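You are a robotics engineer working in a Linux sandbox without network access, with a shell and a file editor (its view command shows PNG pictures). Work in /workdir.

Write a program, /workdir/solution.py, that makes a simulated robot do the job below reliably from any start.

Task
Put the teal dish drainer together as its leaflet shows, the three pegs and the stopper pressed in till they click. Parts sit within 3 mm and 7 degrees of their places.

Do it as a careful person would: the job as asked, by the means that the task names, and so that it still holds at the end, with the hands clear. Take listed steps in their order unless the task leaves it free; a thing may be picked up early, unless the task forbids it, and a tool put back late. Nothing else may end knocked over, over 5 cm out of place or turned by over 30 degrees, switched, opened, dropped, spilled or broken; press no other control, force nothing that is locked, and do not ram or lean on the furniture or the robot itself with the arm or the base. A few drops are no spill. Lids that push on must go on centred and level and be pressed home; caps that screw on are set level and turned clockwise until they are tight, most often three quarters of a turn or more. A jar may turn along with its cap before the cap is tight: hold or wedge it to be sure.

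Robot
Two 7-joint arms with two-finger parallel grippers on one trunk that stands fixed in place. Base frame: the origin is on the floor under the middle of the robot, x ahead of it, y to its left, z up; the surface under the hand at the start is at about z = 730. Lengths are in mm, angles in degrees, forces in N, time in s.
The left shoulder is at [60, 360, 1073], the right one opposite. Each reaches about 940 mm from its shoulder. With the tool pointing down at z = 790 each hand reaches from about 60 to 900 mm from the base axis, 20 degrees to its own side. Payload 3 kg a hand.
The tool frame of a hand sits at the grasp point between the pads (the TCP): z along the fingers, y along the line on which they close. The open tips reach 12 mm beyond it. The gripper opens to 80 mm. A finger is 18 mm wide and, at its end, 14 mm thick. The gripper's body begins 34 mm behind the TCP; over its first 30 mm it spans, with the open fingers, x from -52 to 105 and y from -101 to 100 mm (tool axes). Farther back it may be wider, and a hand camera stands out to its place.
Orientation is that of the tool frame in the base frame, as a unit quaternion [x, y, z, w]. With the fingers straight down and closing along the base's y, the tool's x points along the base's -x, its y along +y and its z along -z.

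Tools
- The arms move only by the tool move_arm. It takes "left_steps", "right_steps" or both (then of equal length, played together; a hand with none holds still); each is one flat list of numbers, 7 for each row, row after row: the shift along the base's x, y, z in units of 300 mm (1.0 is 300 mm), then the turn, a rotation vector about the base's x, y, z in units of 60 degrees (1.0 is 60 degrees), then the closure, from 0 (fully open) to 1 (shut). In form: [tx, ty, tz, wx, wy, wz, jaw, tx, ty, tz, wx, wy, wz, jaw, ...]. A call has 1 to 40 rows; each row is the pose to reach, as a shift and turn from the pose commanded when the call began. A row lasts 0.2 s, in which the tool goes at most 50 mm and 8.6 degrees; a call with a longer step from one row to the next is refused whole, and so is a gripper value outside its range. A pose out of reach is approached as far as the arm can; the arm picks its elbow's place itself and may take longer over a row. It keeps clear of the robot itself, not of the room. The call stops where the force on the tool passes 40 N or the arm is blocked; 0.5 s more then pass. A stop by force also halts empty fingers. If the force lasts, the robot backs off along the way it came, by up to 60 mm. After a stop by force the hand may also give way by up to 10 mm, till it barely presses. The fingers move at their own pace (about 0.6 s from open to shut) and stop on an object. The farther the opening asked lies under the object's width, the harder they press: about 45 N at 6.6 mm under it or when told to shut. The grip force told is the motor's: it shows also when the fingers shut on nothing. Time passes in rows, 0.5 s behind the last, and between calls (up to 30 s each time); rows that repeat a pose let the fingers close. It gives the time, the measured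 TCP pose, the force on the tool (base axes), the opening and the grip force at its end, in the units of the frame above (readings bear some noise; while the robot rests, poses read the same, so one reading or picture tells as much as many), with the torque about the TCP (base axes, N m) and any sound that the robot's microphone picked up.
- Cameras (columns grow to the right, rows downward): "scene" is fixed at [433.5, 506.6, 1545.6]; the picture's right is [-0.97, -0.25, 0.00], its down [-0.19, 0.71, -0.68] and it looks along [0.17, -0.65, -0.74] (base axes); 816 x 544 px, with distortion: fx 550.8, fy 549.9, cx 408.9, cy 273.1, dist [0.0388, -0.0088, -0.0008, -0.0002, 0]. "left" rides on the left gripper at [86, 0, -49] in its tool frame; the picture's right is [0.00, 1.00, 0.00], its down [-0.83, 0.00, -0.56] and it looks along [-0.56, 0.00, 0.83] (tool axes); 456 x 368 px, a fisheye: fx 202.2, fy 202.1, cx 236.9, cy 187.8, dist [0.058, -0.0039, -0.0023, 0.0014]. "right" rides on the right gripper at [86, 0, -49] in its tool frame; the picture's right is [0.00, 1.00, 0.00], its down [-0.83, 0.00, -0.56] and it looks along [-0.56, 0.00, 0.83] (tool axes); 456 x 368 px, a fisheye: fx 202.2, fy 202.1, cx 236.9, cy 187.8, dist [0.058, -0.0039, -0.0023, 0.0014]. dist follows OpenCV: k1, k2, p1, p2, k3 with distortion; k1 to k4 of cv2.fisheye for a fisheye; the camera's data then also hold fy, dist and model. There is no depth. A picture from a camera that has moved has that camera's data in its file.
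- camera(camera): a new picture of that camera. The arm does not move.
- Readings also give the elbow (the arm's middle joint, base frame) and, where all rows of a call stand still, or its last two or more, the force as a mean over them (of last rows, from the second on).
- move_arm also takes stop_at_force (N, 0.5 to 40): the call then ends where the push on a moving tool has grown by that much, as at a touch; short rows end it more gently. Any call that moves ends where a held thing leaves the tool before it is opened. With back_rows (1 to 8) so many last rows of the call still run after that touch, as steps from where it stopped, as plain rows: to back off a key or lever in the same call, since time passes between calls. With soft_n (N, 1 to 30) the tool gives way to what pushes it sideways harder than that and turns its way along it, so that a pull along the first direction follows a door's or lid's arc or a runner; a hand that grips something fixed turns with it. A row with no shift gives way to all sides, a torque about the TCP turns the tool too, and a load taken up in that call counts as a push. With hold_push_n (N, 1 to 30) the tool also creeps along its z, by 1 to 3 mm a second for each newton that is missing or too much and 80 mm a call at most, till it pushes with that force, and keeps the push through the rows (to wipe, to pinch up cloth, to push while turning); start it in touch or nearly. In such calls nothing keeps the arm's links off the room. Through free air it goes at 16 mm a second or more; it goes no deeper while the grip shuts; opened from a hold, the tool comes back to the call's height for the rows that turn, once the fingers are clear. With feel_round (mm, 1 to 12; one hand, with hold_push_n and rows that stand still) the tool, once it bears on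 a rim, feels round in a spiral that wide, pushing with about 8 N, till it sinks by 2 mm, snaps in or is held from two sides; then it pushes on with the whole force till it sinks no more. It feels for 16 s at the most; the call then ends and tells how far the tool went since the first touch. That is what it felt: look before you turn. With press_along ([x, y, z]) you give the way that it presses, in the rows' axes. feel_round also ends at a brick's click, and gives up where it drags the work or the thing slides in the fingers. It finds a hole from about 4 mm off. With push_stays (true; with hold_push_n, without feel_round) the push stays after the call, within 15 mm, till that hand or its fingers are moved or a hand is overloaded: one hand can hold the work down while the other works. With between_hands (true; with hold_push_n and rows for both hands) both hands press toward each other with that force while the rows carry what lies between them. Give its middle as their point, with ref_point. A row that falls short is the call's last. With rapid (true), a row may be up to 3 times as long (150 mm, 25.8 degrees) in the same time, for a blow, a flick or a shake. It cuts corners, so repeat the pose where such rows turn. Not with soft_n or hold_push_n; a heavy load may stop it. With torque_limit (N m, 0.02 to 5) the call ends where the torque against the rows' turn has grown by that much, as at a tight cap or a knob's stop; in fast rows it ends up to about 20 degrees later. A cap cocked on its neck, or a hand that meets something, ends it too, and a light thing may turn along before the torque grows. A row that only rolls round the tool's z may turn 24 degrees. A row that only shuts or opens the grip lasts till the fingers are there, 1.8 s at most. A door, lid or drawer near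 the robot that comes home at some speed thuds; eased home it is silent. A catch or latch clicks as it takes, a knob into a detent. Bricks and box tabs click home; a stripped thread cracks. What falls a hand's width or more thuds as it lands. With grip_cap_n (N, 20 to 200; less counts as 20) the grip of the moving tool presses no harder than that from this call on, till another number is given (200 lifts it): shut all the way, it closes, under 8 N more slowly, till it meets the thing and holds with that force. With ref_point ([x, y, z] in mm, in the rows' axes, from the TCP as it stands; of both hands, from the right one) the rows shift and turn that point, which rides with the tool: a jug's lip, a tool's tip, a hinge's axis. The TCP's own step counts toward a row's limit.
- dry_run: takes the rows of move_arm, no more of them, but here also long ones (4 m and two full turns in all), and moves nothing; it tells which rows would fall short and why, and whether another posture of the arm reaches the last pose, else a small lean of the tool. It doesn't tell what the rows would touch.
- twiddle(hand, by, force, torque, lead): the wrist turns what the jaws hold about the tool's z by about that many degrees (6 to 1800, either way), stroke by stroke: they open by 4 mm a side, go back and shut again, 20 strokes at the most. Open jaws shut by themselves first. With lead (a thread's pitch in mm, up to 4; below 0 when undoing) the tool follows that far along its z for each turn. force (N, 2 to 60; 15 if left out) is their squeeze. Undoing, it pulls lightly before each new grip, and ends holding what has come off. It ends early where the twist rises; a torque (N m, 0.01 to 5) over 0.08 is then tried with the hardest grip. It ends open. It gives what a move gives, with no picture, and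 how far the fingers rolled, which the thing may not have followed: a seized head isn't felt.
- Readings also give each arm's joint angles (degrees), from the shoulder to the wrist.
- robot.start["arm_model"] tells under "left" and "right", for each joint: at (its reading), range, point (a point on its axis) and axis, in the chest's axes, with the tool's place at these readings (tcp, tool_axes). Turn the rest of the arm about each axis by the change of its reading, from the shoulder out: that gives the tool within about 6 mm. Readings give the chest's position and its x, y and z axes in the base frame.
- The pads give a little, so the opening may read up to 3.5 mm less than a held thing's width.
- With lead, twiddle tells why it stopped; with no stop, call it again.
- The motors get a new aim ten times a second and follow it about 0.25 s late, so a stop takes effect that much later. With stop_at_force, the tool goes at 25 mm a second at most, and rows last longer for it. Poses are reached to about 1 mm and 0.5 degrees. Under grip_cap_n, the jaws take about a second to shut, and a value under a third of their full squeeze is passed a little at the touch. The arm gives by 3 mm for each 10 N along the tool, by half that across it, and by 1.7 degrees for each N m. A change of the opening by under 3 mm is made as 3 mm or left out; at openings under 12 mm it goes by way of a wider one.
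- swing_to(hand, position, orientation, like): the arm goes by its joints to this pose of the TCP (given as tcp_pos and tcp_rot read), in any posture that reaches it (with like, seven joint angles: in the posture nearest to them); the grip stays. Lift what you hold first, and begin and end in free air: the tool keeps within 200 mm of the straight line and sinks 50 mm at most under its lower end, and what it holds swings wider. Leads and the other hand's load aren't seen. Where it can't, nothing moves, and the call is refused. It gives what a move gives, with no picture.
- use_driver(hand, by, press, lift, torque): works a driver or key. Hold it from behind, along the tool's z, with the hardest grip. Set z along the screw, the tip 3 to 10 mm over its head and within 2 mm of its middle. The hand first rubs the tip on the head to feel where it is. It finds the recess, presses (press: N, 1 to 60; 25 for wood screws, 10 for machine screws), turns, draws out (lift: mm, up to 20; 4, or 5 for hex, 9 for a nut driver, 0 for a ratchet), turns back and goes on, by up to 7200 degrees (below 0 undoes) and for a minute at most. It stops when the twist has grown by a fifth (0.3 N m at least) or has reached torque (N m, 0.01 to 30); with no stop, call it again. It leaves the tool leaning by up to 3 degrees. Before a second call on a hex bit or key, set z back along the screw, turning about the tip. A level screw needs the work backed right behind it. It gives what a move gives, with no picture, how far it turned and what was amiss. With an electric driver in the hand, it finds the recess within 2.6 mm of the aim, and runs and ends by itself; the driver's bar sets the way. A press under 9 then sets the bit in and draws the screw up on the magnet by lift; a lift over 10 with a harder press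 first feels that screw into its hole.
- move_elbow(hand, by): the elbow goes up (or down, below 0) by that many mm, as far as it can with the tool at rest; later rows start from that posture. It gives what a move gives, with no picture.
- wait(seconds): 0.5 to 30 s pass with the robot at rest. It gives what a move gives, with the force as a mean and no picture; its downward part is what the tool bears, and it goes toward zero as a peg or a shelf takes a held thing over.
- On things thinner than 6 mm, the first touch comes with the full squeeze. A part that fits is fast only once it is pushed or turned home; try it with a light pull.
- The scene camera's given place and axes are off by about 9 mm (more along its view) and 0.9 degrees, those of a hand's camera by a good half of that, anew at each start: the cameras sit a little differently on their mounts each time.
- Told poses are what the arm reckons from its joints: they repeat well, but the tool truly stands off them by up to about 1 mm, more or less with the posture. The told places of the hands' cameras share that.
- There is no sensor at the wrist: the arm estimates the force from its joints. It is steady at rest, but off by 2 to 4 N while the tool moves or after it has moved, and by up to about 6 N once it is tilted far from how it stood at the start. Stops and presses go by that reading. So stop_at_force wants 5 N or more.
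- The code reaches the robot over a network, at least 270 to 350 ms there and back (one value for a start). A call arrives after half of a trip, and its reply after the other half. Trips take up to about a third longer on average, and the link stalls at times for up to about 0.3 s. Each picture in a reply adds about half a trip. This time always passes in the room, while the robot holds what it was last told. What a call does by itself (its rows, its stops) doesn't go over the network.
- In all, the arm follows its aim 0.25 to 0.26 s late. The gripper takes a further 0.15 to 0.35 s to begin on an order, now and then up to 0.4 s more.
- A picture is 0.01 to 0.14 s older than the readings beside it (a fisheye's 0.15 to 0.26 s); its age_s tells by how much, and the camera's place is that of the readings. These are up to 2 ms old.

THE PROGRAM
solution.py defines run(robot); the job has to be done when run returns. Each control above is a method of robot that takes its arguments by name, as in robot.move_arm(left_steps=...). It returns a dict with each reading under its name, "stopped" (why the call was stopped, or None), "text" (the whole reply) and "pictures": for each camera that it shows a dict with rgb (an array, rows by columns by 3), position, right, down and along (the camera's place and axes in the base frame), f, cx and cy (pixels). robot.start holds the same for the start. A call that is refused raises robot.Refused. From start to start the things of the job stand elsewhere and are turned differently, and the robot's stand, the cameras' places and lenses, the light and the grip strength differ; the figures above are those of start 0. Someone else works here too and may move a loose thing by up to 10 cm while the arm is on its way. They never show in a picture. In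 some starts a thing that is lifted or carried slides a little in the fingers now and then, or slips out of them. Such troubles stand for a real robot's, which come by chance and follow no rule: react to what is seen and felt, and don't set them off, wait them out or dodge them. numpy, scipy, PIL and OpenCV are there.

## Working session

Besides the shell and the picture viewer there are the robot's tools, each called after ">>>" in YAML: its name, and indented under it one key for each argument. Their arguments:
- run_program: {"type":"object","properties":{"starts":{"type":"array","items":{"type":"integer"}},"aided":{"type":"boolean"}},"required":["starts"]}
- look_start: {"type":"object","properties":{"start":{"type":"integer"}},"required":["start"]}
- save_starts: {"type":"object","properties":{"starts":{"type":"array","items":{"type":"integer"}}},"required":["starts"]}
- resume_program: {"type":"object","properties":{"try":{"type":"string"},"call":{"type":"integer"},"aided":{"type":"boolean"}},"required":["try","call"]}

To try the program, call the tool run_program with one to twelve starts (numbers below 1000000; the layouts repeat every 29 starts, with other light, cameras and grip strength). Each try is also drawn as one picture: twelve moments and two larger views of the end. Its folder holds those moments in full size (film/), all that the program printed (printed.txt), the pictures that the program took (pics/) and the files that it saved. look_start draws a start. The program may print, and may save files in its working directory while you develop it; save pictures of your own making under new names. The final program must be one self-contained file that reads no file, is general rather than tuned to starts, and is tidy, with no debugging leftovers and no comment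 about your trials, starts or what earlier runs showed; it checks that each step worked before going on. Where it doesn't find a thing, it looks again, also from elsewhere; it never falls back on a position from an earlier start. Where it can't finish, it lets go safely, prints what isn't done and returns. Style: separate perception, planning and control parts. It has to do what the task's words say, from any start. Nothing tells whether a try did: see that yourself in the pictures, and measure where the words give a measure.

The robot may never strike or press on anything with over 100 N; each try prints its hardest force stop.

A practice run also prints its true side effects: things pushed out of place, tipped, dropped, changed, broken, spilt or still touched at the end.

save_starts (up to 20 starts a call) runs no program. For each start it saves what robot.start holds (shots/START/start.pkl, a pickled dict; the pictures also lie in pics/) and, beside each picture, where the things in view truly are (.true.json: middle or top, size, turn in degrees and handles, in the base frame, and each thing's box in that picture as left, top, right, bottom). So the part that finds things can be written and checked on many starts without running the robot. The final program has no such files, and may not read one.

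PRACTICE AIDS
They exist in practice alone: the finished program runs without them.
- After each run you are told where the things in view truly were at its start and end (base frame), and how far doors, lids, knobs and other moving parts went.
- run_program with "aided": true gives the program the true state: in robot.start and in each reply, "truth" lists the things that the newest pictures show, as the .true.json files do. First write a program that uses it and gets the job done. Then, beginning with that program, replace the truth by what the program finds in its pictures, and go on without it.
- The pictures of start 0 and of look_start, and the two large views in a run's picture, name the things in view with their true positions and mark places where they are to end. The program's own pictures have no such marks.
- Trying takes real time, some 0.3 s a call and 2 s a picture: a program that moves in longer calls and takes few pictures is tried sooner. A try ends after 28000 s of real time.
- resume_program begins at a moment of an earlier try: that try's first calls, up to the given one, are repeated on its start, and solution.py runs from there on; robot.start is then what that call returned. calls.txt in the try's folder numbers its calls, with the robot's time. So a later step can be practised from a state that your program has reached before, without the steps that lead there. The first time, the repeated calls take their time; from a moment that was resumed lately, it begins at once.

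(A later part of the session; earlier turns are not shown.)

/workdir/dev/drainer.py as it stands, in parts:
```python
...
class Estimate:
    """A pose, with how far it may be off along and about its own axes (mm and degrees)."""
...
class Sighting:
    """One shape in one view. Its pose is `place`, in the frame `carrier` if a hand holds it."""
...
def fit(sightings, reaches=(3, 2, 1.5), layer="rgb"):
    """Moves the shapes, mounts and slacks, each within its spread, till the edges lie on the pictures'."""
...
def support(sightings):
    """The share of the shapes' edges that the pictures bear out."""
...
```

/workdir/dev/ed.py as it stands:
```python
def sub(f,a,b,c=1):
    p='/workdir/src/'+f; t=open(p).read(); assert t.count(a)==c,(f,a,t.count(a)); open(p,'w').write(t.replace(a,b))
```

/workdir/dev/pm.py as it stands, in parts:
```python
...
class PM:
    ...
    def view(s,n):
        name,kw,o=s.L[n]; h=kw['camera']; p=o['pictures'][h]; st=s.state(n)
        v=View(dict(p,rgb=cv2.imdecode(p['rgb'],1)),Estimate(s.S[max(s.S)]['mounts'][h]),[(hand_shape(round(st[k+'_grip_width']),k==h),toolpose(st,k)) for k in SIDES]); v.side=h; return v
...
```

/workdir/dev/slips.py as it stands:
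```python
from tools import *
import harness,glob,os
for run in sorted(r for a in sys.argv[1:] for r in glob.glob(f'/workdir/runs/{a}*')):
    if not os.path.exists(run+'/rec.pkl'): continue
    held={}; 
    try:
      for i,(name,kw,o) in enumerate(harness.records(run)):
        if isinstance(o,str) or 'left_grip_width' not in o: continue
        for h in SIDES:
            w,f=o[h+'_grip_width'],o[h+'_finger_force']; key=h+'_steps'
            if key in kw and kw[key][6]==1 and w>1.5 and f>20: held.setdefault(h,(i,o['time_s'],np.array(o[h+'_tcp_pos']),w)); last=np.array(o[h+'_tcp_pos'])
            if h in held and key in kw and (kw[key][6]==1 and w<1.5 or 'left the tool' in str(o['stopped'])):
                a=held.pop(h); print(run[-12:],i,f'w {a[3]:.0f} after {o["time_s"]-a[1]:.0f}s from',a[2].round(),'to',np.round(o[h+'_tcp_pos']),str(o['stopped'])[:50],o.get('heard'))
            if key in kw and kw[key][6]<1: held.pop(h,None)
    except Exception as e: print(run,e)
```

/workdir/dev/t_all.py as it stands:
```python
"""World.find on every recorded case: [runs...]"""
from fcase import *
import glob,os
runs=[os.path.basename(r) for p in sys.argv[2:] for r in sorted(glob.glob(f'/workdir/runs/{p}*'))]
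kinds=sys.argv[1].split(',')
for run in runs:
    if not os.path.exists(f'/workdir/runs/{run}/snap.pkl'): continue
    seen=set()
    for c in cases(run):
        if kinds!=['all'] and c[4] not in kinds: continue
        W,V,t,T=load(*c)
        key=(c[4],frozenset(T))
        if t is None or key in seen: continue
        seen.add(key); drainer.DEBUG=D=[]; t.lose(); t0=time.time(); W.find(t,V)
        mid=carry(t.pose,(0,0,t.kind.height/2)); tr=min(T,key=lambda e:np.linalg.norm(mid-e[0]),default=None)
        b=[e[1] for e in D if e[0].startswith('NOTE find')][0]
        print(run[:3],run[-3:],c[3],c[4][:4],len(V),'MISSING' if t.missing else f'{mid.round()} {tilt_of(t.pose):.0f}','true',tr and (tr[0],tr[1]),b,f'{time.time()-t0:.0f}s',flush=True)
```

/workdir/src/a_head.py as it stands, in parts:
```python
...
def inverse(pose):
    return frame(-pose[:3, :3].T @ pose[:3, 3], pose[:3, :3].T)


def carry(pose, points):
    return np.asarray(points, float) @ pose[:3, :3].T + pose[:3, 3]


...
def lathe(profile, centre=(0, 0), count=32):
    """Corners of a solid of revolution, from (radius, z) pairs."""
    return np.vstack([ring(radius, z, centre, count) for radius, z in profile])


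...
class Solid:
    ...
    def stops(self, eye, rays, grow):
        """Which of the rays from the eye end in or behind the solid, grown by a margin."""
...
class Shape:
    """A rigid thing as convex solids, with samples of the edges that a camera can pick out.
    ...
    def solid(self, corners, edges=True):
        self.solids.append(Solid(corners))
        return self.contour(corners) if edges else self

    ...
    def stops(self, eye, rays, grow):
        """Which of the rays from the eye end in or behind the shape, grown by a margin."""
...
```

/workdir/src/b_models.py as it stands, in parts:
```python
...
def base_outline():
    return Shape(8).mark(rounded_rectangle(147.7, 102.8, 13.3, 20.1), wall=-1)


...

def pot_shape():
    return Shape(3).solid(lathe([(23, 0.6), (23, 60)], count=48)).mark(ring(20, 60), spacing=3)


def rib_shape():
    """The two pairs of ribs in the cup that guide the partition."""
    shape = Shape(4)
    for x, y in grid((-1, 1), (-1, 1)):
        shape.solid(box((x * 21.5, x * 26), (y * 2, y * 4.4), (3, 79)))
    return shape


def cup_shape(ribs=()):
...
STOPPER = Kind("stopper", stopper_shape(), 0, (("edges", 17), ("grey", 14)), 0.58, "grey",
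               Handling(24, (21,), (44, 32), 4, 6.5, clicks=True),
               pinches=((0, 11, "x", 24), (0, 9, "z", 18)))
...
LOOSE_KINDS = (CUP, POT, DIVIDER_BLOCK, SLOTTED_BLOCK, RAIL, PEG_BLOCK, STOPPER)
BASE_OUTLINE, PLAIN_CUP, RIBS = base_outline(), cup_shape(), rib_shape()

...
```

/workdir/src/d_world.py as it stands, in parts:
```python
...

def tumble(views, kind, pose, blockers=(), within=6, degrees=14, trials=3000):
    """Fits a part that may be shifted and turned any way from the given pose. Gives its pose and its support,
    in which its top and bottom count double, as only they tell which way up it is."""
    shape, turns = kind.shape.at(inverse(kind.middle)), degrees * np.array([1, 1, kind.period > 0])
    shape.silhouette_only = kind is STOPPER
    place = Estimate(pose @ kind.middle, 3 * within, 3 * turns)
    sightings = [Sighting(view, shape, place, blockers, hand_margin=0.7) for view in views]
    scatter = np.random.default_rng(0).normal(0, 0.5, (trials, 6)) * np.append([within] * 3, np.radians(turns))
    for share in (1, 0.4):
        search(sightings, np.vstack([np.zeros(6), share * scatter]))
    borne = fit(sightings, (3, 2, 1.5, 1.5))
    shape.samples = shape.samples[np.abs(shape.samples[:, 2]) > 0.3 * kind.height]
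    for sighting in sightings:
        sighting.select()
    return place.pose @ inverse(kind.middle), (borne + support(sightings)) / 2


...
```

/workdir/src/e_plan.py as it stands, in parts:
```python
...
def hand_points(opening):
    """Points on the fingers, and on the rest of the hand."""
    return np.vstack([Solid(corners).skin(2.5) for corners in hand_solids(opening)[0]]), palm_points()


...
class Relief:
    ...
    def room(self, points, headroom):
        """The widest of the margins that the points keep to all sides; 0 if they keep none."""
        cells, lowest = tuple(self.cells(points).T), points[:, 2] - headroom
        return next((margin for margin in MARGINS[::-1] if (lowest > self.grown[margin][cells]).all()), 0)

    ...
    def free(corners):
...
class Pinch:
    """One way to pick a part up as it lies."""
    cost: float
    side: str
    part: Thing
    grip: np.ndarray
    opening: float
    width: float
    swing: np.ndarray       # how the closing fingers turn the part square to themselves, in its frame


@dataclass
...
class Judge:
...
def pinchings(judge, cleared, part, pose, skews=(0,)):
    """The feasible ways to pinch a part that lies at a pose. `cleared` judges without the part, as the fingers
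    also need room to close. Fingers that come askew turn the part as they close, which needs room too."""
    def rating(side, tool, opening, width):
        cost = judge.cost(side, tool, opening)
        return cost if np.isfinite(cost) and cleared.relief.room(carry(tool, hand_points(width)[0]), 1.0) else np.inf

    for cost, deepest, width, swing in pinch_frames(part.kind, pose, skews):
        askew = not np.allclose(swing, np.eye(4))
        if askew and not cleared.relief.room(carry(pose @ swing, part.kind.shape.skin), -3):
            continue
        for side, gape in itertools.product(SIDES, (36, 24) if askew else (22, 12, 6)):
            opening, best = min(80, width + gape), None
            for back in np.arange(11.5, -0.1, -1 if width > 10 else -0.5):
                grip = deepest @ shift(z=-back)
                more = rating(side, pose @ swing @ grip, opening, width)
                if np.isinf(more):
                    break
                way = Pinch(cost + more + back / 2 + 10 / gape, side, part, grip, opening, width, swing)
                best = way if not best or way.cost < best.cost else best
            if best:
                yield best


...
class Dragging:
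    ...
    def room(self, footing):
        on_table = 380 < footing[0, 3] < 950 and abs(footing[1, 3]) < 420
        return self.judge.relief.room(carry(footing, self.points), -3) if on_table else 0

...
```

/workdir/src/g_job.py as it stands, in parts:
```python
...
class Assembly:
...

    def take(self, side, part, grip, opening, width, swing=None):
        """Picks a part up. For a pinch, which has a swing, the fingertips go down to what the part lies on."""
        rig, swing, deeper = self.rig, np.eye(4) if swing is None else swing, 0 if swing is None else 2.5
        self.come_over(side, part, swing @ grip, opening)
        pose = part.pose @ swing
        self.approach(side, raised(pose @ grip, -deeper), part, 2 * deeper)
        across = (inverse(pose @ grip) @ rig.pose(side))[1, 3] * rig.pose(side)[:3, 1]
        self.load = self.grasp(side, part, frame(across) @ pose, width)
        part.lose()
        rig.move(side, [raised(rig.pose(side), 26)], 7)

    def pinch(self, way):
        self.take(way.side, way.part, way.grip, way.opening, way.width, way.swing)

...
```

```bash
cd /workdir && export OMP_NUM_THREADS=1 && ./py - <<'EOF'
from ed import sub
sub('b_models.py','''def pot_shape():''','''def stopper_rims():
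    """The stopper with each of its chamfers as one crease."""
    shape = Shape(2).solid(lathe([(11.6, 7.4), (11.6, 17.6)])).solid(lathe([(7.5, 0.5), (7.5, 9)]))
    return shape


def pot_shape():''')
sub('b_models.py','''    shape = Shape(2).solid(lathe([(11.6, 7.4), (11.6, 17.6)])).solid(lathe([(7.5, 0.5), (7.5, 9)]))
    return shape
''','''    return Shape(2).solid(lathe([(11.6, 7.4), (11.6, 17.6)])).solid(lathe([(7.5, 0.5), (7.5, 9)]))
''')
sub('b_models.py','''BASE_OUTLINE, PLAIN_CUP, RIBS = base_outline(), cup_shape(), rib_shape()''','''BASE_OUTLINE, PLAIN_CUP, RIBS, STOPPER_RIMS = base_outline(), cup_shape(), rib_shape(), stopper_rims()''')
sub('d_world.py','''def tumble(views''','''def rim_support(views, pose, blockers):
    """What the stopper's rims add to its support. Against its own dark body they show only in some lights."""
    sightings = [Sighting(view, STOPPER_RIMS, Estimate(pose), blockers, hand_margin=0.7) for view in views]
    outer = 1
    for sighting in sightings:
        eye = carry(inverse(pose), sighting.view.eye)
        inner = STOPPER_RIMS.stops(eye, 3 * (sighting.points - eye), -1.2)
        sighting.points, sighting.tangents = sighting.points[inner], sighting.tangents[inner]
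        outer += (~inner).sum()
    return (support(sightings) - 0.2) * sum(len(sighting.points) for sighting in sightings) / outer


def tumble(views''')
sub('d_world.py','''    """Fits a part that may be shifted and turned any way from the given pose. Gives its pose and its support,
    in which its top and bottom count double, as only they tell which way up it is."""''','''    """Fits a part that may be shifted and turned any way from the given pose. Gives its pose and its support,
    with more weight on what tells which way up it is: its top and bottom, or the stopper's rims."""''')
sub('d_world.py','''    borne = fit(sightings, (3, 2, 1.5, 1.5))
    shape.samples''','''    borne = fit(sightings, (3, 2, 1.5, 1.5))
    pose = place.pose @ inverse(kind.middle)
    if kind is STOPPER:
        return pose, borne + rim_support(views, pose, blockers)
    shape.samples''')
sub('d_world.py','''    return place.pose @ inverse(kind.middle), (borne + support(sightings)) / 2''','''    return pose, (borne + support(sightings)) / 2''')

sub('e_plan.py','''    swing: np.ndarray       # how the closing fingers turn the part square to themselves, in its frame
''','''    swing: np.ndarray       # how the closing fingers turn the part square to themselves, in its frame
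    lands: bool = False     # whether the fingertips go on down to what the part lies on
''')
sub('e_plan.py','''    def rating(side, tool, opening, width):
        cost = judge.cost(side, tool, opening)
        return cost if np.isfinite(cost) and cleared.relief.room(carry(tool, hand_points(width)[0]), 1.0) else np.inf

''','''    def free(tool, opening, headroom):
        return cleared.relief.room(carry(tool, hand_points(opening)[0]), headroom)

''')
sub('e_plan.py','''                more = rating(side, pose @ swing @ grip, opening, width)
                if np.isinf(more):
                    break
                way = Pinch(cost + more + back / 2 + 10 / gape, side, part, grip, opening, width, swing)
''','''                tool = pose @ swing @ grip
                if np.isinf(more := judge.cost(side, tool, opening)):
                    break
                lands = not free(tool, opening, 3)
                if not free(tool, width, 1 if lands else 3):
                    break
                way = Pinch(cost + more + back / 2 + 10 / gape, side, part, grip, opening, width, swing, lands)
''')
sub('g_job.py','''    def take(self, side, part, grip, opening, width, swing=None):
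        """Picks a part up. For a pinch, which has a swing, the fingertips go down to what the part lies on."""
        rig, swing, deeper = self.rig, np.eye(4) if swing is None else swing, 0 if swing is None else 2.5
''','''    def take(self, side, part, grip, opening, width, swing=np.eye(4), lands=False):
        """Picks a part up; see `Pinch` for the arguments."""
        rig, deeper = self.rig, 3 * lands
''')
sub('g_job.py','way.opening, way.width, way.swing)','way.opening, way.width, way.swing, way.lands)')
EOF
python3 build.py; (./py dev/t_all.py stopper 024 027 028_start300 > /tmp/f1.txt 2>&1 &) ; timeout 570 ./py dev/t_all.py stopper 028_start301 028_start302 028_start303 028_start304 028_start305 028_start306 028_start308 > /tmp/f2.txt 2>&1; while pgrep -f t_all.py >/dev/null; do sleep 3; done; cat /tmp/f1.txt /tmp/f2.txt | sed 's/\.0,/,/g; s/\.0)/)/g'
```

```text
024 150 98 stop 17 [486.  51. 739.] 180 true ((486, 51, 739), 180) [0.11, 0.89] 27s
024 150 349 stop 18 MISSING true ((354, -209, 739), 180) [0.09, 0.47] 22s
024 154 147 stop 17 [497. -48. 752.] 4 true ((498, -48, 752), 0) [0.76] 18s
024 169 125 stop 18 [ 513. -126.  749.] 44 true ((514, -126, 749), 43) [0.36, 0.83] 25s
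024 172 164 stop 17 [ 613. -216.  747.] 0 true ((613, -216, 747), 0) [0.96, 0.93, 0.83] 20s
027 236 164 stop 35 [462. -46. 752.] 120 true ((461, -46, 751), 125) [0.89] 33s
027 236 264 stop 29 [464.  -0. 752.] 116 true ((463, 0, 752), 122) [0.78] 31s
027 236 382 stop 29 [461. -20. 751.] 140 true ((460, -20, 753), 142) [0.77, 0.74, 0.91] 31s
027 236 656 stop 29 [462. -22. 752.] 135 true ((462, -22, 754), 135) [0.73, 0.7, 0.82] 31s
027 236 781 stop 30 [462. -22. 752.] 130 true ((462, -22, 753), 128) [0.74, 0.74, 0.83] 31s
028 300 160 stop 33 [461.  20. 748.] 2 true ((462, 19, 747), 0) [0.89, 0.84, 0.7] 24s
028 301 157 stop 32 [ 566. -141.  747.] 1 true ((566, -141, 747), 0) [0.94, 0.96, 0.86] 33s
028 302 150 stop 30 [510. 112. 747.] 4 true ((511, 112, 747), 0) [0.87, 0.89, 0.67] 29s
028 303 158 stop 32 [ 584. -147.  746.] 4 true ((584, -148, 747), 0) [0.83, 0.8, 0.6] 34s
028 304 165 stop 35 [562. 144. 742.] 90 true ((562, 144, 742), 90) [0.1, 0.77] 27s
028 304 295 stop 38 [ 482. -176.  742.] 90 true ((482, -176, 742), 90) [0.61] 32s
028 305 160 stop 34 [535. -41. 752.] 173 true ((534, -41, 752), 180) [0.86, 0.79, 0.91] 21s
028 305 594 stop 32 [534. -41. 753.] 174 true ((533, -41, 752), 180) [0.81, 0.83, 0.84] 19s
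028 306 154 stop 32 [591.   7. 747.] 0 true ((592, 8, 746), 0) [0.64] 29s
028 308 175 stop 37 [455. -42. 749.] 48 true ((454, -41, 750), 45) [0.61, 0.65] 35s
```

```bash
cd /workdir && python3 - <<'EOF'
R,D,P,O,C,W='rail','divider','peg','brush pot','cutlery cup','partition'
S={310:{(R,1):-5,(D,2):-1,(P,1):-60,(W,1):-1},
311:{(D,1):-1,(D,6):.15,(P,3):0,(C,1):-20},
312:{(D,3):-30,(P,2):-1,(O,1):0,(W,1):.3},
313:{(R,2):0,(D,4):1.9,(W,1):-60},
314:{(D,1):0,(P,1):.3,(C,1):.5},
315:{(D,2):.5,(P,2):1.9,(O,1):1.9},
316:{(R,1):.5,(D,5):-1,(W,1):1.9},
317:{(D,3):1.0,(P,3):.7,(C,1):1.9},
318:{(D,1):-60,(D,5):0,(P,1):0,(W,1):0}}
open('dev/drops.txt','w').write(repr({s:{'steps':[1,2,3,4,5,6],'rounds':10,**v} for s,v in S.items()}))
EOF
cp dev/drops.txt dev/drops_029.txt; cp -r src src_v7
```

```text
(no output)
```

>>> run_program:
  starts: [310,311,312,313,314,315,316,317,318]
  aided: true

```text
start 310: the program ran to its end; ended at 1614 s after 647 calls; force stops 0; side effects: none; picture: runs/029_start310/film.png
truly, at the start (base frame, mm): drainer base middle [655.0, 4.0, 740.0], turned -90.0 degrees; bamboo rail middle [798.0, 58.0, 739.0], turned -90.0 degrees; bamboo rail middle [836.0, 73.0, 739.0], turned -89.0 degrees; plate divider middle [684.0, 263.0, 778.0], turned -85.0 degrees; plate divider middle [723.0, 266.0, 778.0], turned -85.0 degrees; plate divider middle [763.0, 270.0, 778.0], turned -85.0 degrees; plate divider middle [803.0, 273.0, 778.0], turned -85.0 degrees; plate divider middle [843.0, 277.0, 778.0], turned -85.0 degrees; cutlery cup middle [470.0, 3.0, 772.0], turned 97.0 degrees; cup partition middle [680.0, -223.0, 786.0], turned -96.0 degrees; brush pot middle [470.0, -101.0, 760.0], turned 145.0 degrees; glass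 peg middle [843.0, -88.0, 783.0], turned -101.0 degrees; glass peg middle [834.0, -132.0, 783.0], turned -101.0 degrees; glass peg middle [825.0, -177.0, 783.0], turned -101.0 degrees; drain stopper middle [549.0, -188.0, 739.0], turned 152.0 degrees; slotted block middle [680.0, -223.0, 743.0], turned -96.0 degrees
truly, at the end (base frame, mm): drainer base middle [654.0, 4.0, 740.0], turned -89.0 degrees; bamboo rail middle [725.0, 58.0, 746.0], turned -89.0 degrees; bamboo rail middle [645.0, 57.0, 746.0], turned -89.0 degrees; plate divider middle [685.0, 113.0, 781.0], turned 1.0 degrees; plate divider middle [685.0, 85.0, 781.0], turned 1.0 degrees; plate divider middle [685.0, 58.0, 781.0], turned 1.0 degrees; plate divider middle [686.0, 29.0, 781.0], turned 1.0 degrees; plate divider middle [686.0, 2.0, 781.0], turned 1.0 degrees; cutlery cup middle [714.0, -95.0, 779.0], turned 91.0 degrees; cup partition middle [681.0, -223.0, 786.0], turned -96.0 degrees; brush pot middle [638.0, -96.0, 767.0], turned 146.0 degrees; glass peg middle [587.0, 116.0, 785.0], turned -104.0 degrees; glass peg middle [589.0, -28.0, 785.0], turned -108.0 degrees; glass peg middle [588.0, 44.0, 785.0], turned -105.0 degrees; drain stopper middle [549.0, -188.0, 739.0], turned 152.0 degrees; valve cover middle [570.0, -455.0, 749.0], turned -90.0 degrees
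75 198s Looking again, as it was dropped for a test.
224 554s Looking again, as it was dropped for a test.
412 1024s Looking again, as it was dropped for a test.
622 1561s Looking again, as it was dropped for a test.
647 1614s Not built in: partition

start 311: the program ran to its end; ended at 1132 s after 456 calls; force stops 0; side effects: none; picture: runs/029_start311/film.png
truly, at the start (base frame, mm): drainer base middle [585.0, 13.0, 740.0], turned 1.0 degrees; bamboo rail middle [896.0, 338.0, 739.0], turned -89.0 degrees; bamboo rail middle [847.0, 73.0, 739.0], turned -58.0 degrees; plate divider middle [632.0, 271.0, 778.0], turned -76.0 degrees; plate divider middle [671.0, 280.0, 778.0], turned -76.0 degrees; plate divider middle [710.0, 290.0, 778.0], turned -76.0 degrees; plate divider middle [748.0, 299.0, 778.0], turned -76.0 degrees; plate divider middle [787.0, 309.0, 778.0], turned -76.0 degrees; cutlery cup middle [562.0, -217.0, 772.0], turned -119.0 degrees; cup partition middle [694.0, -220.0, 786.0], turned -54.0 degrees; brush pot middle [885.0, -291.0, 760.0], turned 125.0 degrees; glass peg middle [786.0, -80.0, 783.0], turned -78.0 degrees; glass peg middle [795.0, -124.0, 783.0], turned -78.0 degrees; glass peg middle [805.0, -168.0, 783.0], turned -78.0 degrees; drain stopper middle [702.0, -317.0, 739.0], turned -143.0 degrees; divider block middle [710.0, 290.0, 741.0], turned -76.0 degrees
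truly, at the end (base frame, mm): drainer base middle [585.0, 13.0, 740.0], turned 1.0 degrees; bamboo rail middle [534.0, 5.0, 746.0], turned 1.0 degrees; bamboo rail middle [532.0, 85.0, 746.0], turned 1.0 degrees; plate divider middle [533.0, 45.0, 782.0], turned -89.0 degrees; plate divider middle [561.0, 45.0, 782.0], turned -89.0 degrees; plate divider middle [714.0, 291.0, 779.0], turned -76.0 degrees; plate divider middle [505.0, 45.0, 782.0], turned -89.0 degrees; plate divider middle [589.0, 46.0, 782.0], turned -89.0 degrees; cutlery cup middle [562.0, -217.0, 772.0], turned -119.0 degrees; cup partition middle [694.0, -220.0, 786.0], turned -54.0 degrees; brush pot middle [885.0, -291.0, 760.0], turned 125.0 degrees; glass peg middle [786.0, -80.0, 783.0], turned -78.0 degrees; glass peg middle [795.0, -124.0, 783.0], turned -78.0 degrees; glass peg middle [805.0, -168.0, 783.0], turned -78.0 degrees; drain stopper middle [702.0, -317.0, 739.0], turned -143.0 degrees; valve cover middle [620.0, -455.0, 749.0], turned -90.0 degrees
52 133s Looking again, as a part slipped out of the left hand.
142 361s Looking again, as a part slipped out of the left hand.
194 490s Looking again, as a part slipped out of the left hand.
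273 686s Looking again, as it was dropped for a test.
455 1128s Looking again, as a part slipped out of the left hand.
456 1132s Not built in: divider, peg, peg, peg, brush pot, cutlery cup, partition

start 312: the program ran to its end; ended at 1659 s after 669 calls; force stops 0; side effects: none; picture: runs/029_start312/film.png
truly, at the start (base frame, mm): drainer base middle [625.0, -36.0, 740.0], turned -87.0 degrees; bamboo rail middle [778.0, 65.0, 739.0], turned -84.0 degrees; bamboo rail middle [838.0, 55.0, 739.0], turned 81.0 degrees; plate divider middle [455.0, 208.0, 778.0], turned -77.0 degrees; plate divider middle [494.0, 217.0, 778.0], turned -77.0 degrees; plate divider middle [533.0, 225.0, 778.0], turned -77.0 degrees; plate divider middle [572.0, 234.0, 778.0], turned -77.0 degrees; plate divider middle [611.0, 243.0, 778.0], turned -77.0 degrees; cutlery cup middle [501.0, -320.0, 772.0], turned -170.0 degrees; cup partition middle [711.0, -331.0, 786.0], turned -92.0 degrees; brush pot middle [675.0, -423.0, 760.0], turned -169.0 degrees; glass peg middle [843.0, -142.0, 783.0], turned -93.0 degrees; glass peg middle [840.0, -187.0, 783.0], turned -93.0 degrees; glass peg middle [838.0, -231.0, 783.0], turned -93.0 degrees; drain stopper middle [731.0, -237.0, 739.0], turned -102.0 degrees; divider block middle [533.0, 225.0, 741.0], turned -77.0 degrees
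truly, at the end (base frame, mm): drainer base middle [626.0, -36.0, 740.0], turned -87.0 degrees; bamboo rail middle [695.0, 19.0, 746.0], turned -87.0 degrees; bamboo rail middle [615.0, 15.0, 746.0], turned 93.0 degrees; plate divider middle [658.0, -39.0, 781.0], turned 3.0 degrees; plate divider middle [656.0, -11.0, 781.0], turned 3.0 degrees; plate divider middle [655.0, 17.0, 781.0], turned 3.0 degrees; plate divider middle [654.0, 45.0, 781.0], turned 3.0 degrees; plate divider middle [652.0, 73.0, 781.0], turned 3.0 degrees; cutlery cup middle [689.0, -133.0, 779.0], turned -87.0 degrees; cup partition middle [707.0, -238.0, 755.0], turned 3.0 degrees; brush pot middle [613.0, -138.0, 767.0], turned -90.0 degrees; glass peg middle [561.0, -72.0, 785.0], turned -102.0 degrees; glass peg middle [558.0, 0.0, 785.0], turned 23.0 degrees; glass peg middle [554.0, 72.0, 785.0], turned -87.0 degrees; drain stopper middle [731.0, -237.0, 739.0], turned -102.0 degrees; valve cover middle [570.0, -505.0, 749.0], turned -90.0 degrees
170 412s Looking again, as it was dropped for a test.
386 950s Looking again, as it was dropped for a test.
566 1406s Looking again, as it was dropped for a test.
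668 1654s Looking again, as it was dropped for a test.
669 1658s Not built in: partition

start 313: the program ran to its end; ended at 2393 s after 1021 calls; force stops 0; side effects: dr cup is still touched; picture: runs/029_start313/film.png
truly, at the start (base frame, mm): drainer base middle [563.0, -6.0, 740.0], turned 11.0 degrees; bamboo rail middle [783.0, 109.0, 739.0], turned 94.0 degrees; bamboo rail middle [843.0, 178.0, 739.0], turned -96.0 degrees; plate divider middle [561.0, 219.0, 778.0], turned -76.0 degrees; plate divider middle [600.0, 229.0, 778.0], turned -76.0 degrees; plate divider middle [639.0, 238.0, 778.0], turned -76.0 degrees; plate divider middle [678.0, 247.0, 778.0], turned -76.0 degrees; plate divider middle [717.0, 257.0, 778.0], turned -76.0 degrees; cutlery cup middle [553.0, -229.0, 772.0], turned 174.0 degrees; cup partition middle [653.0, -283.0, 786.0], turned -91.0 degrees; brush pot middle [531.0, -376.0, 760.0], turned -153.0 degrees; glass peg middle [796.0, -119.0, 783.0], turned -92.0 degrees; glass peg middle [795.0, -164.0, 783.0], turned -92.0 degrees; glass peg middle [794.0, -209.0, 783.0], turned -92.0 degrees; drain stopper middle [758.0, -357.0, 739.0], turned 142.0 degrees; divider block middle [639.0, 238.0, 741.0], turned -76.0 degrees
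truly, at the end (base frame, mm): drainer base middle [562.0, -6.0, 740.0], turned 11.0 degrees; bamboo rail middle [497.0, 55.0, 746.0], turned 11.0 degrees; bamboo rail middle [512.0, -24.0, 746.0], turned -169.0 degrees; plate divider middle [449.0, 4.0, 781.0], turned -79.0 degrees; plate divider middle [477.0, 10.0, 782.0], turned -79.0 degrees; plate divider middle [504.0, 15.0, 782.0], turned -79.0 degrees; plate divider middle [531.0, 20.0, 782.0], turned -79.0 degrees; plate divider middle [559.0, 26.0, 782.0], turned -79.0 degrees; cutlery cup middle [587.0, 57.0, 952.0], turned 97.0 degrees; cup partition middle [652.0, -285.0, 786.0], turned -92.0 degrees; brush pot middle [663.0, -4.0, 767.0], turned -141.0 degrees; glass peg middle [606.0, -65.0, 785.0], turned -94.0 degrees; glass peg middle [536.0, -79.0, 785.0], turned -94.0 degrees; glass peg middle [465.0, -93.0, 785.0], turned -94.0 degrees; drain stopper middle [758.0, -357.0, 739.0], turned 142.0 degrees; divider block middle [639.0, 238.0, 741.0], turned -76.0 degrees
48 127s Looking again, as the rail is not where it was.
145 374s Looking again, as it was dropped for a test.
302 748s Looking again, as it was dropped for a test.
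561 1389s Looking again, as a part slipped out of the right hand.
746 1842s Looking again, as it was dropped for a test.
931 2341s Looking again, as the left arm did not get through: it fell short.
949 2341s Looking again, as there is no place to put the cutlery cup down.
967 2341s Looking again, as there is no place to put the cutlery cup down.
985 2341s Looking again, as there is no place to put the cutlery cup down.
1003 2341s Looking again, as there is no place to put the cutlery cup down.
1021 2341s The hands are not clear, as there is no place to put the cutlery cup down.
1021 2341s Not built in: cutlery cup, partition

start 314: the program ran to its end; ended at 2195 s after 860 calls; force stops 0; side effects: none; picture: runs/029_start314/film.png
truly, at the start (base frame, mm): drainer base middle [594.0, -38.0, 740.0], turned -104.0 degrees; bamboo rail middle [766.0, 117.0, 739.0], turned -94.0 degrees; bamboo rail middle [824.0, 83.0, 739.0], turned -88.0 degrees; plate divider middle [495.0, 295.0, 778.0], turned -82.0 degrees; plate divider middle [535.0, 300.0, 778.0], turned -82.0 degrees; plate divider middle [574.0, 306.0, 778.0], turned -82.0 degrees; plate divider middle [614.0, 312.0, 778.0], turned -82.0 degrees; plate divider middle [653.0, 318.0, 778.0], turned -82.0 degrees; cutlery cup middle [808.0, -363.0, 772.0], turned -17.0 degrees; cup partition middle [798.0, -273.0, 786.0], turned -96.0 degrees; brush pot middle [681.0, -326.0, 760.0], turned 84.0 degrees; glass peg middle [804.0, -102.0, 783.0], turned -104.0 degrees; glass peg middle [793.0, -146.0, 783.0], turned -104.0 degrees; glass peg middle [782.0, -190.0, 783.0], turned -104.0 degrees; drain stopper middle [518.0, -273.0, 739.0], turned 98.0 degrees; divider block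 middle [574.0, 306.0, 741.0], turned -82.0 degrees
truly, at the end (base frame, mm): drainer base middle [594.0, -37.0, 740.0], turned -104.0 degrees; bamboo rail middle [678.0, -5.0, 746.0], turned -104.0 degrees; bamboo rail middle [600.0, 15.0, 746.0], turned -104.0 degrees; plate divider middle [624.0, -49.0, 781.0], turned -14.0 degrees; plate divider middle [632.0, -22.0, 781.0], turned -14.0 degrees; plate divider middle [639.0, 6.0, 781.0], turned -14.0 degrees; plate divider middle [646.0, 33.0, 781.0], turned -14.0 degrees; plate divider middle [653.0, 59.0, 781.0], turned -14.0 degrees; cutlery cup middle [626.0, -148.0, 779.0], turned -104.0 degrees; cup partition middle [626.0, -148.0, 791.0], turned -104.0 degrees; brush pot middle [553.0, -130.0, 767.0], turned 70.0 degrees; glass peg middle [523.0, -52.0, 785.0], turned -105.0 degrees; glass peg middle [540.0, 18.0, 785.0], turned -104.0 degrees; glass peg middle [558.0, 87.0, 785.0], turned 112.0 degrees; drain stopper middle [518.0, -273.0, 739.0], turned 98.0 degrees; valve cover middle [570.0, -455.0, 749.0], turned -90.0 degrees
118 304s Looking again, as it was dropped for a test.
226 589s Looking again, as the divider is not where it was.
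471 1218s Looking again, as it was dropped for a test.
721 1864s Looking again, as it was dropped for a test.
860 2195s The drainer is together.

start 315: the program ran to its end; ended at 1799 s after 735 calls; force stops 0; side effects: none; picture: runs/029_start315/film.png
truly, at the start (base frame, mm): drainer base middle [581.0, 27.0, 740.0], turned 172.0 degrees; bamboo rail middle [780.0, 50.0, 739.0], turned -92.0 degrees; bamboo rail middle [834.0, 132.0, 739.0], turned 97.0 degrees; plate divider middle [574.0, 257.0, 778.0], turned -88.0 degrees; plate divider middle [614.0, 258.0, 778.0], turned -88.0 degrees; plate divider middle [654.0, 260.0, 778.0], turned -88.0 degrees; plate divider middle [693.0, 262.0, 778.0], turned -88.0 degrees; plate divider middle [733.0, 263.0, 778.0], turned -88.0 degrees; cutlery cup middle [495.0, -221.0, 772.0], turned 20.0 degrees; cup partition middle [776.0, -338.0, 786.0], turned -121.0 degrees; brush pot middle [621.0, -263.0, 760.0], turned -141.0 degrees; glass peg middle [705.0, -151.0, 783.0], turned -67.0 degrees; glass peg middle [723.0, -193.0, 783.0], turned -67.0 degrees; glass peg middle [740.0, -234.0, 783.0], turned -67.0 degrees; drain stopper middle [876.0, -275.0, 739.0], turned -91.0 degrees; divider block middle [654.0, 260.0, 741.0], turned -88.0 degrees
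truly, at the end (base frame, mm): drainer base middle [582.0, 27.0, 740.0], turned 172.0 degrees; bamboo rail middle [623.0, -52.0, 746.0], turned -8.0 degrees; bamboo rail middle [635.0, 27.0, 746.0], turned 172.0 degrees; plate divider middle [657.0, -17.0, 782.0], turned -98.0 degrees; plate divider middle [629.0, -12.0, 782.0], turned -98.0 degrees; plate divider middle [600.0, -9.0, 782.0], turned -98.0 degrees; plate divider middle [450.0, -402.0, 771.0], turned 0.0 degrees; plate divider middle [573.0, -4.0, 782.0], turned -98.0 degrees; cutlery cup middle [495.0, -221.0, 772.0], turned 20.0 degrees; cup partition middle [776.0, -338.0, 786.0], turned -121.0 degrees; brush pot middle [621.0, -263.0, 760.0], turned -141.0 degrees; glass peg middle [705.0, -151.0, 783.0], turned -67.0 degrees; glass peg middle [723.0, -193.0, 783.0], turned -67.0 degrees; glass peg middle [740.0, -234.0, 783.0], turned -67.0 degrees; drain stopper middle [876.0, -275.0, 739.0], turned -91.0 degrees; valve cover middle [570.0, -505.0, 749.0], turned -90.0 degrees
142 340s Looking again, as it was dropped for a test.
262 649s Looking again, as the left arm did not get through: it fell short.
264 658s The divider does not go back: the right hand has no free way.
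438 1088s Looking again, as no divider is to be seen.
525 1286s Looking again, as no divider is to be seen.
618 1520s Looking again, as no divider is to be seen.
735 1799s Looking again, as no divider is to be seen.
735 1799s Not built in: divider, peg, peg, peg, brush pot, cutlery cup, partition

start 316: the program ran to its end; ended at 1972 s after 790 calls; force stops 0; side effects: none; picture: runs/029_start316/film.png
truly, at the start (base frame, mm): drainer base middle [628.0, 39.0, 740.0], turned -83.0 degrees; bamboo rail middle [778.0, 154.0, 739.0], turned 91.0 degrees; bamboo rail middle [835.0, 114.0, 739.0], turned -89.0 degrees; plate divider middle [567.0, 287.0, 778.0], turned -76.0 degrees; plate divider middle [606.0, 296.0, 778.0], turned -76.0 degrees; plate divider middle [645.0, 306.0, 778.0], turned -76.0 degrees; plate divider middle [684.0, 315.0, 778.0], turned -76.0 degrees; plate divider middle [722.0, 325.0, 778.0], turned -76.0 degrees; cutlery cup middle [501.0, -198.0, 772.0], turned 43.0 degrees; cup partition middle [710.0, -255.0, 786.0], turned -110.0 degrees; brush pot middle [622.0, -179.0, 760.0], turned -53.0 degrees; glass peg middle [817.0, -83.0, 783.0], turned -103.0 degrees; glass peg middle [807.0, -127.0, 783.0], turned -103.0 degrees; glass peg middle [796.0, -171.0, 783.0], turned -103.0 degrees; drain stopper middle [770.0, -337.0, 739.0], turned 19.0 degrees; slotted block middle [710.0, -255.0, 743.0], turned -110.0 degrees
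truly, at the end (base frame, mm): drainer base middle [627.0, 39.0, 740.0], turned -82.0 degrees; bamboo rail middle [692.0, 101.0, 746.0], turned 98.0 degrees; bamboo rail middle [612.0, 90.0, 746.0], turned -82.0 degrees; plate divider middle [644.0, 151.0, 782.0], turned 8.0 degrees; plate divider middle [648.0, 123.0, 782.0], turned 7.0 degrees; plate divider middle [653.0, 96.0, 782.0], turned 8.0 degrees; plate divider middle [656.0, 68.0, 782.0], turned 8.0 degrees; plate divider middle [722.0, 325.0, 778.0], turned -76.0 degrees; cutlery cup middle [501.0, -198.0, 772.0], turned 43.0 degrees; cup partition middle [710.0, -255.0, 786.0], turned -110.0 degrees; brush pot middle [622.0, -179.0, 760.0], turned -53.0 degrees; glass peg middle [817.0, -83.0, 783.0], turned -103.0 degrees; glass peg middle [807.0, -127.0, 783.0], turned -103.0 degrees; glass peg middle [796.0, -171.0, 783.0], turned -103.0 degrees; drain stopper middle [770.0, -337.0, 739.0], turned 19.0 degrees; valve cover middle [570.0, -455.0, 749.0], turned -90.0 degrees
57 148s Looking again, as it was dropped for a test.
106 279s Looking again, as the left hand met something on its way to the rail.
318 783s Looking again, as it was dropped for a test.
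409 998s Looking again, as no divider is to be seen.
503 1241s Looking again, as no divider is to be seen.
601 1512s Looking again, as the divider is not where it was.
698 1735s Looking again, as no divider is to be seen.
790 1971s Looking again, as no divider is to be seen.
790 1971s Not built in: divider, peg, peg, peg, brush pot, cutlery cup, partition

start 317: the program ran to its end; ended at 2129 s after 860 calls; force stops 0; side effects: none; picture: runs/029_start317/film.png
truly, at the start (base frame, mm): drainer base middle [552.0, -96.0, 740.0], turned -30.0 degrees; bamboo rail middle [778.0, 35.0, 739.0], turned -101.0 degrees; bamboo rail middle [842.0, 65.0, 739.0], turned -94.0 degrees; plate divider middle [616.0, 235.0, 778.0], turned -87.0 degrees; plate divider middle [656.0, 237.0, 778.0], turned -87.0 degrees; plate divider middle [696.0, 239.0, 778.0], turned -87.0 degrees; plate divider middle [736.0, 241.0, 778.0], turned -87.0 degrees; plate divider middle [776.0, 243.0, 778.0], turned -87.0 degrees; cutlery cup middle [604.0, -327.0, 772.0], turned 119.0 degrees; cup partition middle [777.0, -336.0, 786.0], turned -89.0 degrees; brush pot middle [510.0, -331.0, 760.0], turned 158.0 degrees; glass peg middle [813.0, -98.0, 783.0], turned -105.0 degrees; glass peg middle [801.0, -142.0, 783.0], turned -105.0 degrees; glass peg middle [790.0, -185.0, 783.0], turned -105.0 degrees; drain stopper middle [708.0, -360.0, 739.0], turned -133.0 degrees; divider block middle [696.0, 239.0, 741.0], turned -87.0 degrees
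truly, at the end (base frame, mm): drainer base middle [552.0, -96.0, 740.0], turned -29.0 degrees; bamboo rail middle [542.0, -9.0, 746.0], turned -29.0 degrees; bamboo rail middle [503.0, -78.0, 746.0], turned -29.0 degrees; plate divider middle [473.0, -16.0, 781.0], turned -119.0 degrees; plate divider middle [498.0, -30.0, 782.0], turned -120.0 degrees; plate divider middle [522.0, -44.0, 782.0], turned -119.0 degrees; plate divider middle [547.0, -57.0, 782.0], turned -120.0 degrees; plate divider middle [572.0, -71.0, 782.0], turned -119.0 degrees; cutlery cup middle [604.0, -327.0, 772.0], turned 119.0 degrees; cup partition middle [777.0, -336.0, 786.0], turned -89.0 degrees; brush pot middle [510.0, -331.0, 760.0], turned 158.0 degrees; glass peg middle [539.0, -147.0, 744.0], turned 66.0 degrees; glass peg middle [484.0, -134.0, 785.0], turned -104.0 degrees; glass peg middle [422.0, -99.0, 785.0], turned -104.0 degrees; drain stopper middle [708.0, -360.0, 739.0], turned -133.0 degrees; valve cover middle [570.0, -505.0, 749.0], turned -90.0 degrees
170 416s Looking again, as it was dropped for a test.
431 1062s Looking again, as it was dropped for a test.
542 1317s Looking again, as no hand can get at the peg.
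648 1588s Looking again, as no hand can get at the peg.
755 1862s Looking again, as no hand can get at the peg.
860 2129s Looking again, as no hand can get at the peg.
860 2129s Not built in: peg, brush pot, cutlery cup, partition

start 318: the program ran to its end; ended at 2662 s after 1072 calls; force stops 0; side effects: none; picture: runs/029_start318/film.png
truly, at the start (base frame, mm): drainer base middle [640.0, 20.0, 740.0], turned -90.0 degrees; bamboo rail middle [778.0, 153.0, 739.0], turned -89.0 degrees; bamboo rail middle [818.0, 129.0, 739.0], turned -90.0 degrees; plate divider middle [493.0, 291.0, 778.0], turned -105.0 degrees; plate divider middle [532.0, 280.0, 778.0], turned -105.0 degrees; plate divider middle [571.0, 270.0, 778.0], turned -105.0 degrees; plate divider middle [609.0, 259.0, 778.0], turned -105.0 degrees; plate divider middle [648.0, 249.0, 778.0], turned -105.0 degrees; cutlery cup middle [544.0, -240.0, 772.0], turned 113.0 degrees; cup partition middle [686.0, -229.0, 786.0], turned -50.0 degrees; brush pot middle [912.0, -266.0, 760.0], turned -59.0 degrees; glass peg middle [828.0, -74.0, 783.0], turned -94.0 degrees; glass peg middle [825.0, -119.0, 783.0], turned -94.0 degrees; glass peg middle [822.0, -164.0, 783.0], turned -94.0 degrees; drain stopper middle [609.0, -170.0, 739.0], turned 127.0 degrees; divider block middle [571.0, 270.0, 741.0], turned -105.0 degrees
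truly, at the end (base frame, mm): drainer base middle [640.0, 21.0, 740.0], turned -90.0 degrees; bamboo rail middle [713.0, 73.0, 746.0], turned -90.0 degrees; bamboo rail middle [633.0, 72.0, 746.0], turned -90.0 degrees; plate divider middle [673.0, 129.0, 781.0], turned -180.0 degrees; plate divider middle [673.0, 101.0, 781.0], turned -180.0 degrees; plate divider middle [673.0, 73.0, 781.0], turned -180.0 degrees; plate divider middle [673.0, 45.0, 781.0], turned 0.0 degrees; plate divider middle [672.0, 16.0, 781.0], turned -180.0 degrees; cutlery cup middle [698.0, -79.0, 779.0], turned 90.0 degrees; cup partition middle [713.0, -165.0, 744.0], turned 17.0 degrees; brush pot middle [623.0, -80.0, 767.0], turned 15.0 degrees; glass peg middle [574.0, 61.0, 785.0], turned -90.0 degrees; glass peg middle [574.0, 133.0, 785.0], turned -90.0 degrees; glass peg middle [574.0, -11.0, 785.0], turned -92.0 degrees; drain stopper middle [609.0, -170.0, 739.0], turned 127.0 degrees; valve cover middle [570.0, -455.0, 749.0], turned -90.0 degrees
120 285s Looking again, as it was dropped for a test.
286 688s Looking again, as it was dropped for a test.
472 1158s Looking again, as it was dropped for a test.
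643 1580s Looking again, as no peg is to be seen.
756 1835s Looking again, as no peg is to be seen.
865 2121s Looking again, as no peg is to be seen.
1071 2657s Looking again, as it was dropped for a test.
1072 2662s Not built in: partition
```

```bash
cd /workdir && export OMP_NUM_THREADS=1
python3 dev/summ.py 029 311 316 | sed 's/  */ /g; s/ t-*[0-9.]* p-*[0-9.]*//g; s/STOP stopped in row//g; s/PRINT Looking again, as//g' | cut -c1-1900; ./py dev/slips.py 029 | cut -c1-110
```

```text
029_start311 placed 0.67 div [-0.7 0.3 2.4] [-1.1 -1.3 -0.6] |45 rai l8.0 @52  5 (left hand): the held thing left the tool; the commanded pose is now @52  a part slipped out of the left hand. placed 0.68 div [ 0. -0.3 2.1] [-1.3 -1.3 -0.4] |96 rai l8.0 |123 DRA l5.3 |135 rai l3.3 @142  5 (left hand): the held thing left the tool; the commanded pose is now @142  a part slipped out of the left hand. |186 rai l3.5 @194  4 (left hand): the held thing left the tool; the commanded pose is now @194  a part slipped out of the left hand. placed 0.64 div [ 0. -0.1 2.2] [1. 0.6 0.3] placed 0.80 rai [-0.2 -1.2 -0.6] [-2.4 -0. 0.2] |238 rai l3.0 |264 div l2.9 @273 NOTE DROPPED divider at [632.8 270.4 836.5] @273  it was dropped for a test. @348 NOTE find divider [0.81, 0.35] [787.8 308.5 736.8] [ 0.2 -0.5 104. ] |349 div l2.9 |375 div l3.4 |399 div l3.1 |423 div l3.4 |449 div l3.1 @455  5 (left hand): the held thing left the tool; the commanded pose is now @455  a part slipped out of the left hand. @456 PRINT Not built in: divider, peg, peg, peg, brush pot, cutlery cup, partition @456 cpu 160 mem 420 

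029_start316 |47 rai l3.8 @56 heard thud @57 NOTE DROPPED rail at [735.6 126.5 875.7] @57  it was dropped for a test. |101 rai l7.6 @106  the left hand met something on its way to the rail. |150 rai l6.9 |175 DRA l2.2 |187 rai l2.7 |212 div l3.4 |236 div l3.9 |261 div l3.9 |285 div l4.7 |309 div l3.6 @318 NOTE DROPPED divider at [723. 324.5 835.8] @318  it was dropped for a test. @409 NOTE find divider [0.06] [674.8 93.2 736.7] [-24.5 -10. 6. ] @409  no divider is to be seen. @503 NOTE find divider [0.28] [719. 337.1 832. ] [ 131.2 -105.2 19.9] @503  no divider is to be seen. @597 NOTE find divider [0.09, 0.03, 0.43] [742.4 318.1 742.7] [ -1.2 -24.1 -80.1] |598 div l4.7 @601 divider 0.28 [-5.1 0.2 0. ] @601  the divider is not where it was. @698 NOTE find divider [0.3] [716.4 349.7 829.6] [ 124.6 -107.7 27.2] @698  no divider is to be seen. @790 NOTE find divider [0.37] [727.2 352.9 757.9] [ 29.2 -44.9 104.6] @790  no divider is to be seen. @790 PRINT Not built in: divider, peg, peg, peg, brush pot, cutlery cup, partition @790 cpu 328 mem 470 

029_start311 52 w 20 after 2s from [827. 106. 746.] to [828. 107. 772.] stopped in row 5 (left hand): the held
029_start311 142 w 20 after 1s from [817. 414. 744.] to [817. 414. 771.] stopped in row 5 (left hand): the hel
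029_start311 194 w 20 after 3s from [822. 415. 745.] to [822. 415. 851.] stopped in row 4 (left hand): the hel
029_start311 455 w 6 after 2s from [710. 289. 810.] to [710. 289. 836.] stopped in row 5 (left hand): the held
029_start313 561 w 58 after 4s from [ 553. -229.  798.] to [ 564. -193.  929.] stopped in row 7 (right hand): 
```

```bash
cd /workdir && export OMP_NUM_THREADS=1 && grep "divider block \[" runs/029_start316/dbg.txt | sed 's/  */ /g' | cut -c1-130; grep "peg block \[\|NOTE find peg" runs/029_start318/dbg.txt | sed 's/  */ /g'| cut -c1-130; awk '$1>=905 && $1<=936' runs/029_start313/dbg.txt | sed 's/  */ /g' | cut -c1-210; awk '$1>=236 && $1<=290' runs/029_start315/dbg.txt | grep -v "cands\|embed" | sed 's/  */ /g' | cut -c1-210
```

```text
 46 98s divider block [0.82, 0.69, 0.63, 0.15, 0.18] [644.4 306. 730. ] [ 0. 0. -76.3]
 100 244s divider block [0.79, 0.63, 0.61, 0.17, 0.49, 0.79] [644.4 306. 730. ] [ -0. 0. -76.4]
 149 373s divider block [0.79, 0.66, 0.65, 0.17, 0.17, 0.79] [644.4 306.1 730. ] [ 0. -0. -76.3]
 363 879s divider block [0.69, 0.43, 0.46, 0.42, 0.53, 0.69] [644.7 306.2 730. ] [ 0. 0. 103.7]
 450 1110s divider block [0.63, 0.47, 0.46, 0.4, 0.39, 0.63] [644.7 306.1 730. ] [ 0. 0. 103.8]
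 544 1350s divider block [0.66, 0.37, 0.48, 0.56, 0.43, 0.66] [644.6 306.2 730. ] [ 0. 0. 103.8]
 645 1605s divider block [0.72, 0.44, 0.41, 0.4, 0.51, 0.72] [644.7 306.2 730. ] [ 0. 0. 103.7]
 739 1842s divider block [0.69, 0.52, 0.46, 0.43, 0.38, 0.69] [644.8 306. 730. ] [ 0. 0. 103.8]
 46 93s peg block [0.81, 0.22, 0.6, 0.29, 0.27] [ 825.2 -118.6 730. ] [ 0. -0. -94.1]
 163 379s peg block [0.79, 0.19, 0.58, 0.26, 0.2, 0.79] [ 825.2 -118.3 730. ] [ 0. -0. -94.1]
 329 782s peg block [0.81, 0.24, 0.56, 0.57, 0.27, 0.81] [ 825.5 -118.7 730. ] [ 0. -0. -94.1]
 516 1252s peg block [0.74, 0.62, 0.29, 0.34, 0.33, 0.74] [ 825.1 -118.6 730. ] [ 0. 0. -94.]
 586 1421s NOTE find peg [0.07, 0.08, 0.17, 0.33] [645.6 93.7 732.7] [ 2.7 44.7 -6.7]
 685 1668s peg block [0.7, 0.32, 0.53, 0.23, 0.31, 0.7] [ 825.1 -118.8 730. ] [ 0. 0. 85.8]
 756 1835s NOTE find peg [0.04, 0.29] [645.1 108.4 733.9] [-3.4 8.9 87.5]
 797 1954s peg block [0.69, 0.36, 0.33, 0.39, 0.28, 0.69] [ 825.4 -118.7 730. ] [-0. 0. 85.9]
 865 2121s NOTE find peg [0.08, 0.06, 0.36] [645.7 85.3 733.6] [39.6 50.8 70.5]
 907 2237s peg block [0.72, 0.32, 0.49, 0.35, 0.37, 0.72] [ 825.1 -118.7 730. ] [ 0. -0. 85.9]
 977 2404s NOTE find peg [0.06, 0.81] [ 797. -132.5 730. ] [ 0. -0. -17.1]
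 907 2248s embed [0.6] [ 758.4 -357.6 741.7] [0. 0. 0.]
 907 2248s embed [0.3] [548.9 -3.9 750.1] [0. 0. 0.]
 907 2248s embed [0.3] [472.2 -20. 753.1] [0. 0. 0.]
 907 2248s cands [(array([ 759., -357., 730.]), 4, (0.7)), (array([ 759., -357., 730.]), 4, (0.7)), (array([ 758., -358., 730.]), 3, (0.64)), (array([ 759., -357., 730.]), 5, (0.63)), (array([ 756., -359., 731.
 907 2248s NOTE find stopper [0.7] [ 758.5 -357.3 730.5] [ 4.6 2.4 -125.4]
 909 2248s plan ('RESCUE', 'right', (2.0), 80) [-0. 0. 13.5] [180. -0. -0.]
 911 2284s track cutlery cup 0.76 [0.5 0.2 0. ] [-0. 0. 0.4]
 923 2314s NOTE meet (0.61, 0.5) [-0.9 0.7 0. ] [0. 0.4 1.7]
 931 2341s PRINT Looking again, as the left arm did not get through: it fell short.
 932 2341s DRY left hand would fall short: row 9, 10, 11, 12, 13, 14, 15, 16, 17, 18, 19, 20, 21, 22, 23, 24, 25, 26, 27, 28, 29, 30 (row 9: joint 6, 7 at its end (1 is at the shoulder); short by 8.0 mm and 6.0
 933 2341s DRY left hand would fall short: row 9, 10, 11, 12, 13, 14, 15, 16, 17, 18, 19, 20, 21, 22, 23, 24 (row 9: joint 6, 7 at its end (1 is at the shoulder); short by 3.0 mm and 2.0 degrees; another postur
 934 2341s DRY left hand would fall short: row 10, 11, 12, 13, 14, 15, 16, 17, 18 (row 10: joint 6, 7 at its end (1 is at the shoulder); short by 16.0 mm and 6.0 degrees; another posture of the arm reaches the 
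 935 2341s DRY left hand would fall short: row 3, 4, 5, 6, 7, 11, 12, 13, 14, 15, 16, 17, 18 (row 3: joint 1, 5 at its end (1 is at the shoulder); short by 7.0 mm and 3.0 degrees; another posture of the arm rea
 936 2341s DRY left hand would fall short: row 3, 4, 5, 6, 7, 8, 9, 10, 11, 12, 13, 14, 15, 16, 17, 18, 19, 20, 21, 22, 23, 24 (row 3: joint 1, 5 at its end (1 is at the shoulder); short by 8.0 mm and 4.0 degre
 241 572s NOTE find divider [0.08, 0.08, 0.09, 0.71] [663.7 133.7 750. ] [ 42.1 -98.8 -77.3]
 243 572s plan ('RESCUE', 'left', (10.9), 18) [40. 8.5 3.1] [-73.7 73.7 66.3]
 246 610s track divider 0.71 [-0.5 0.3 0. ] [ 0. 0. -0.]
 257 637s NOTE meet (0.65, 0.24) [-0.9 2.7 -2.1] [-2.2 0.9 -4.4]
 262 649s PRINT Looking again, as the left arm did not get through: it fell short.
 264 658s PRINT The divider does not go back: the right hand has no free way.
```

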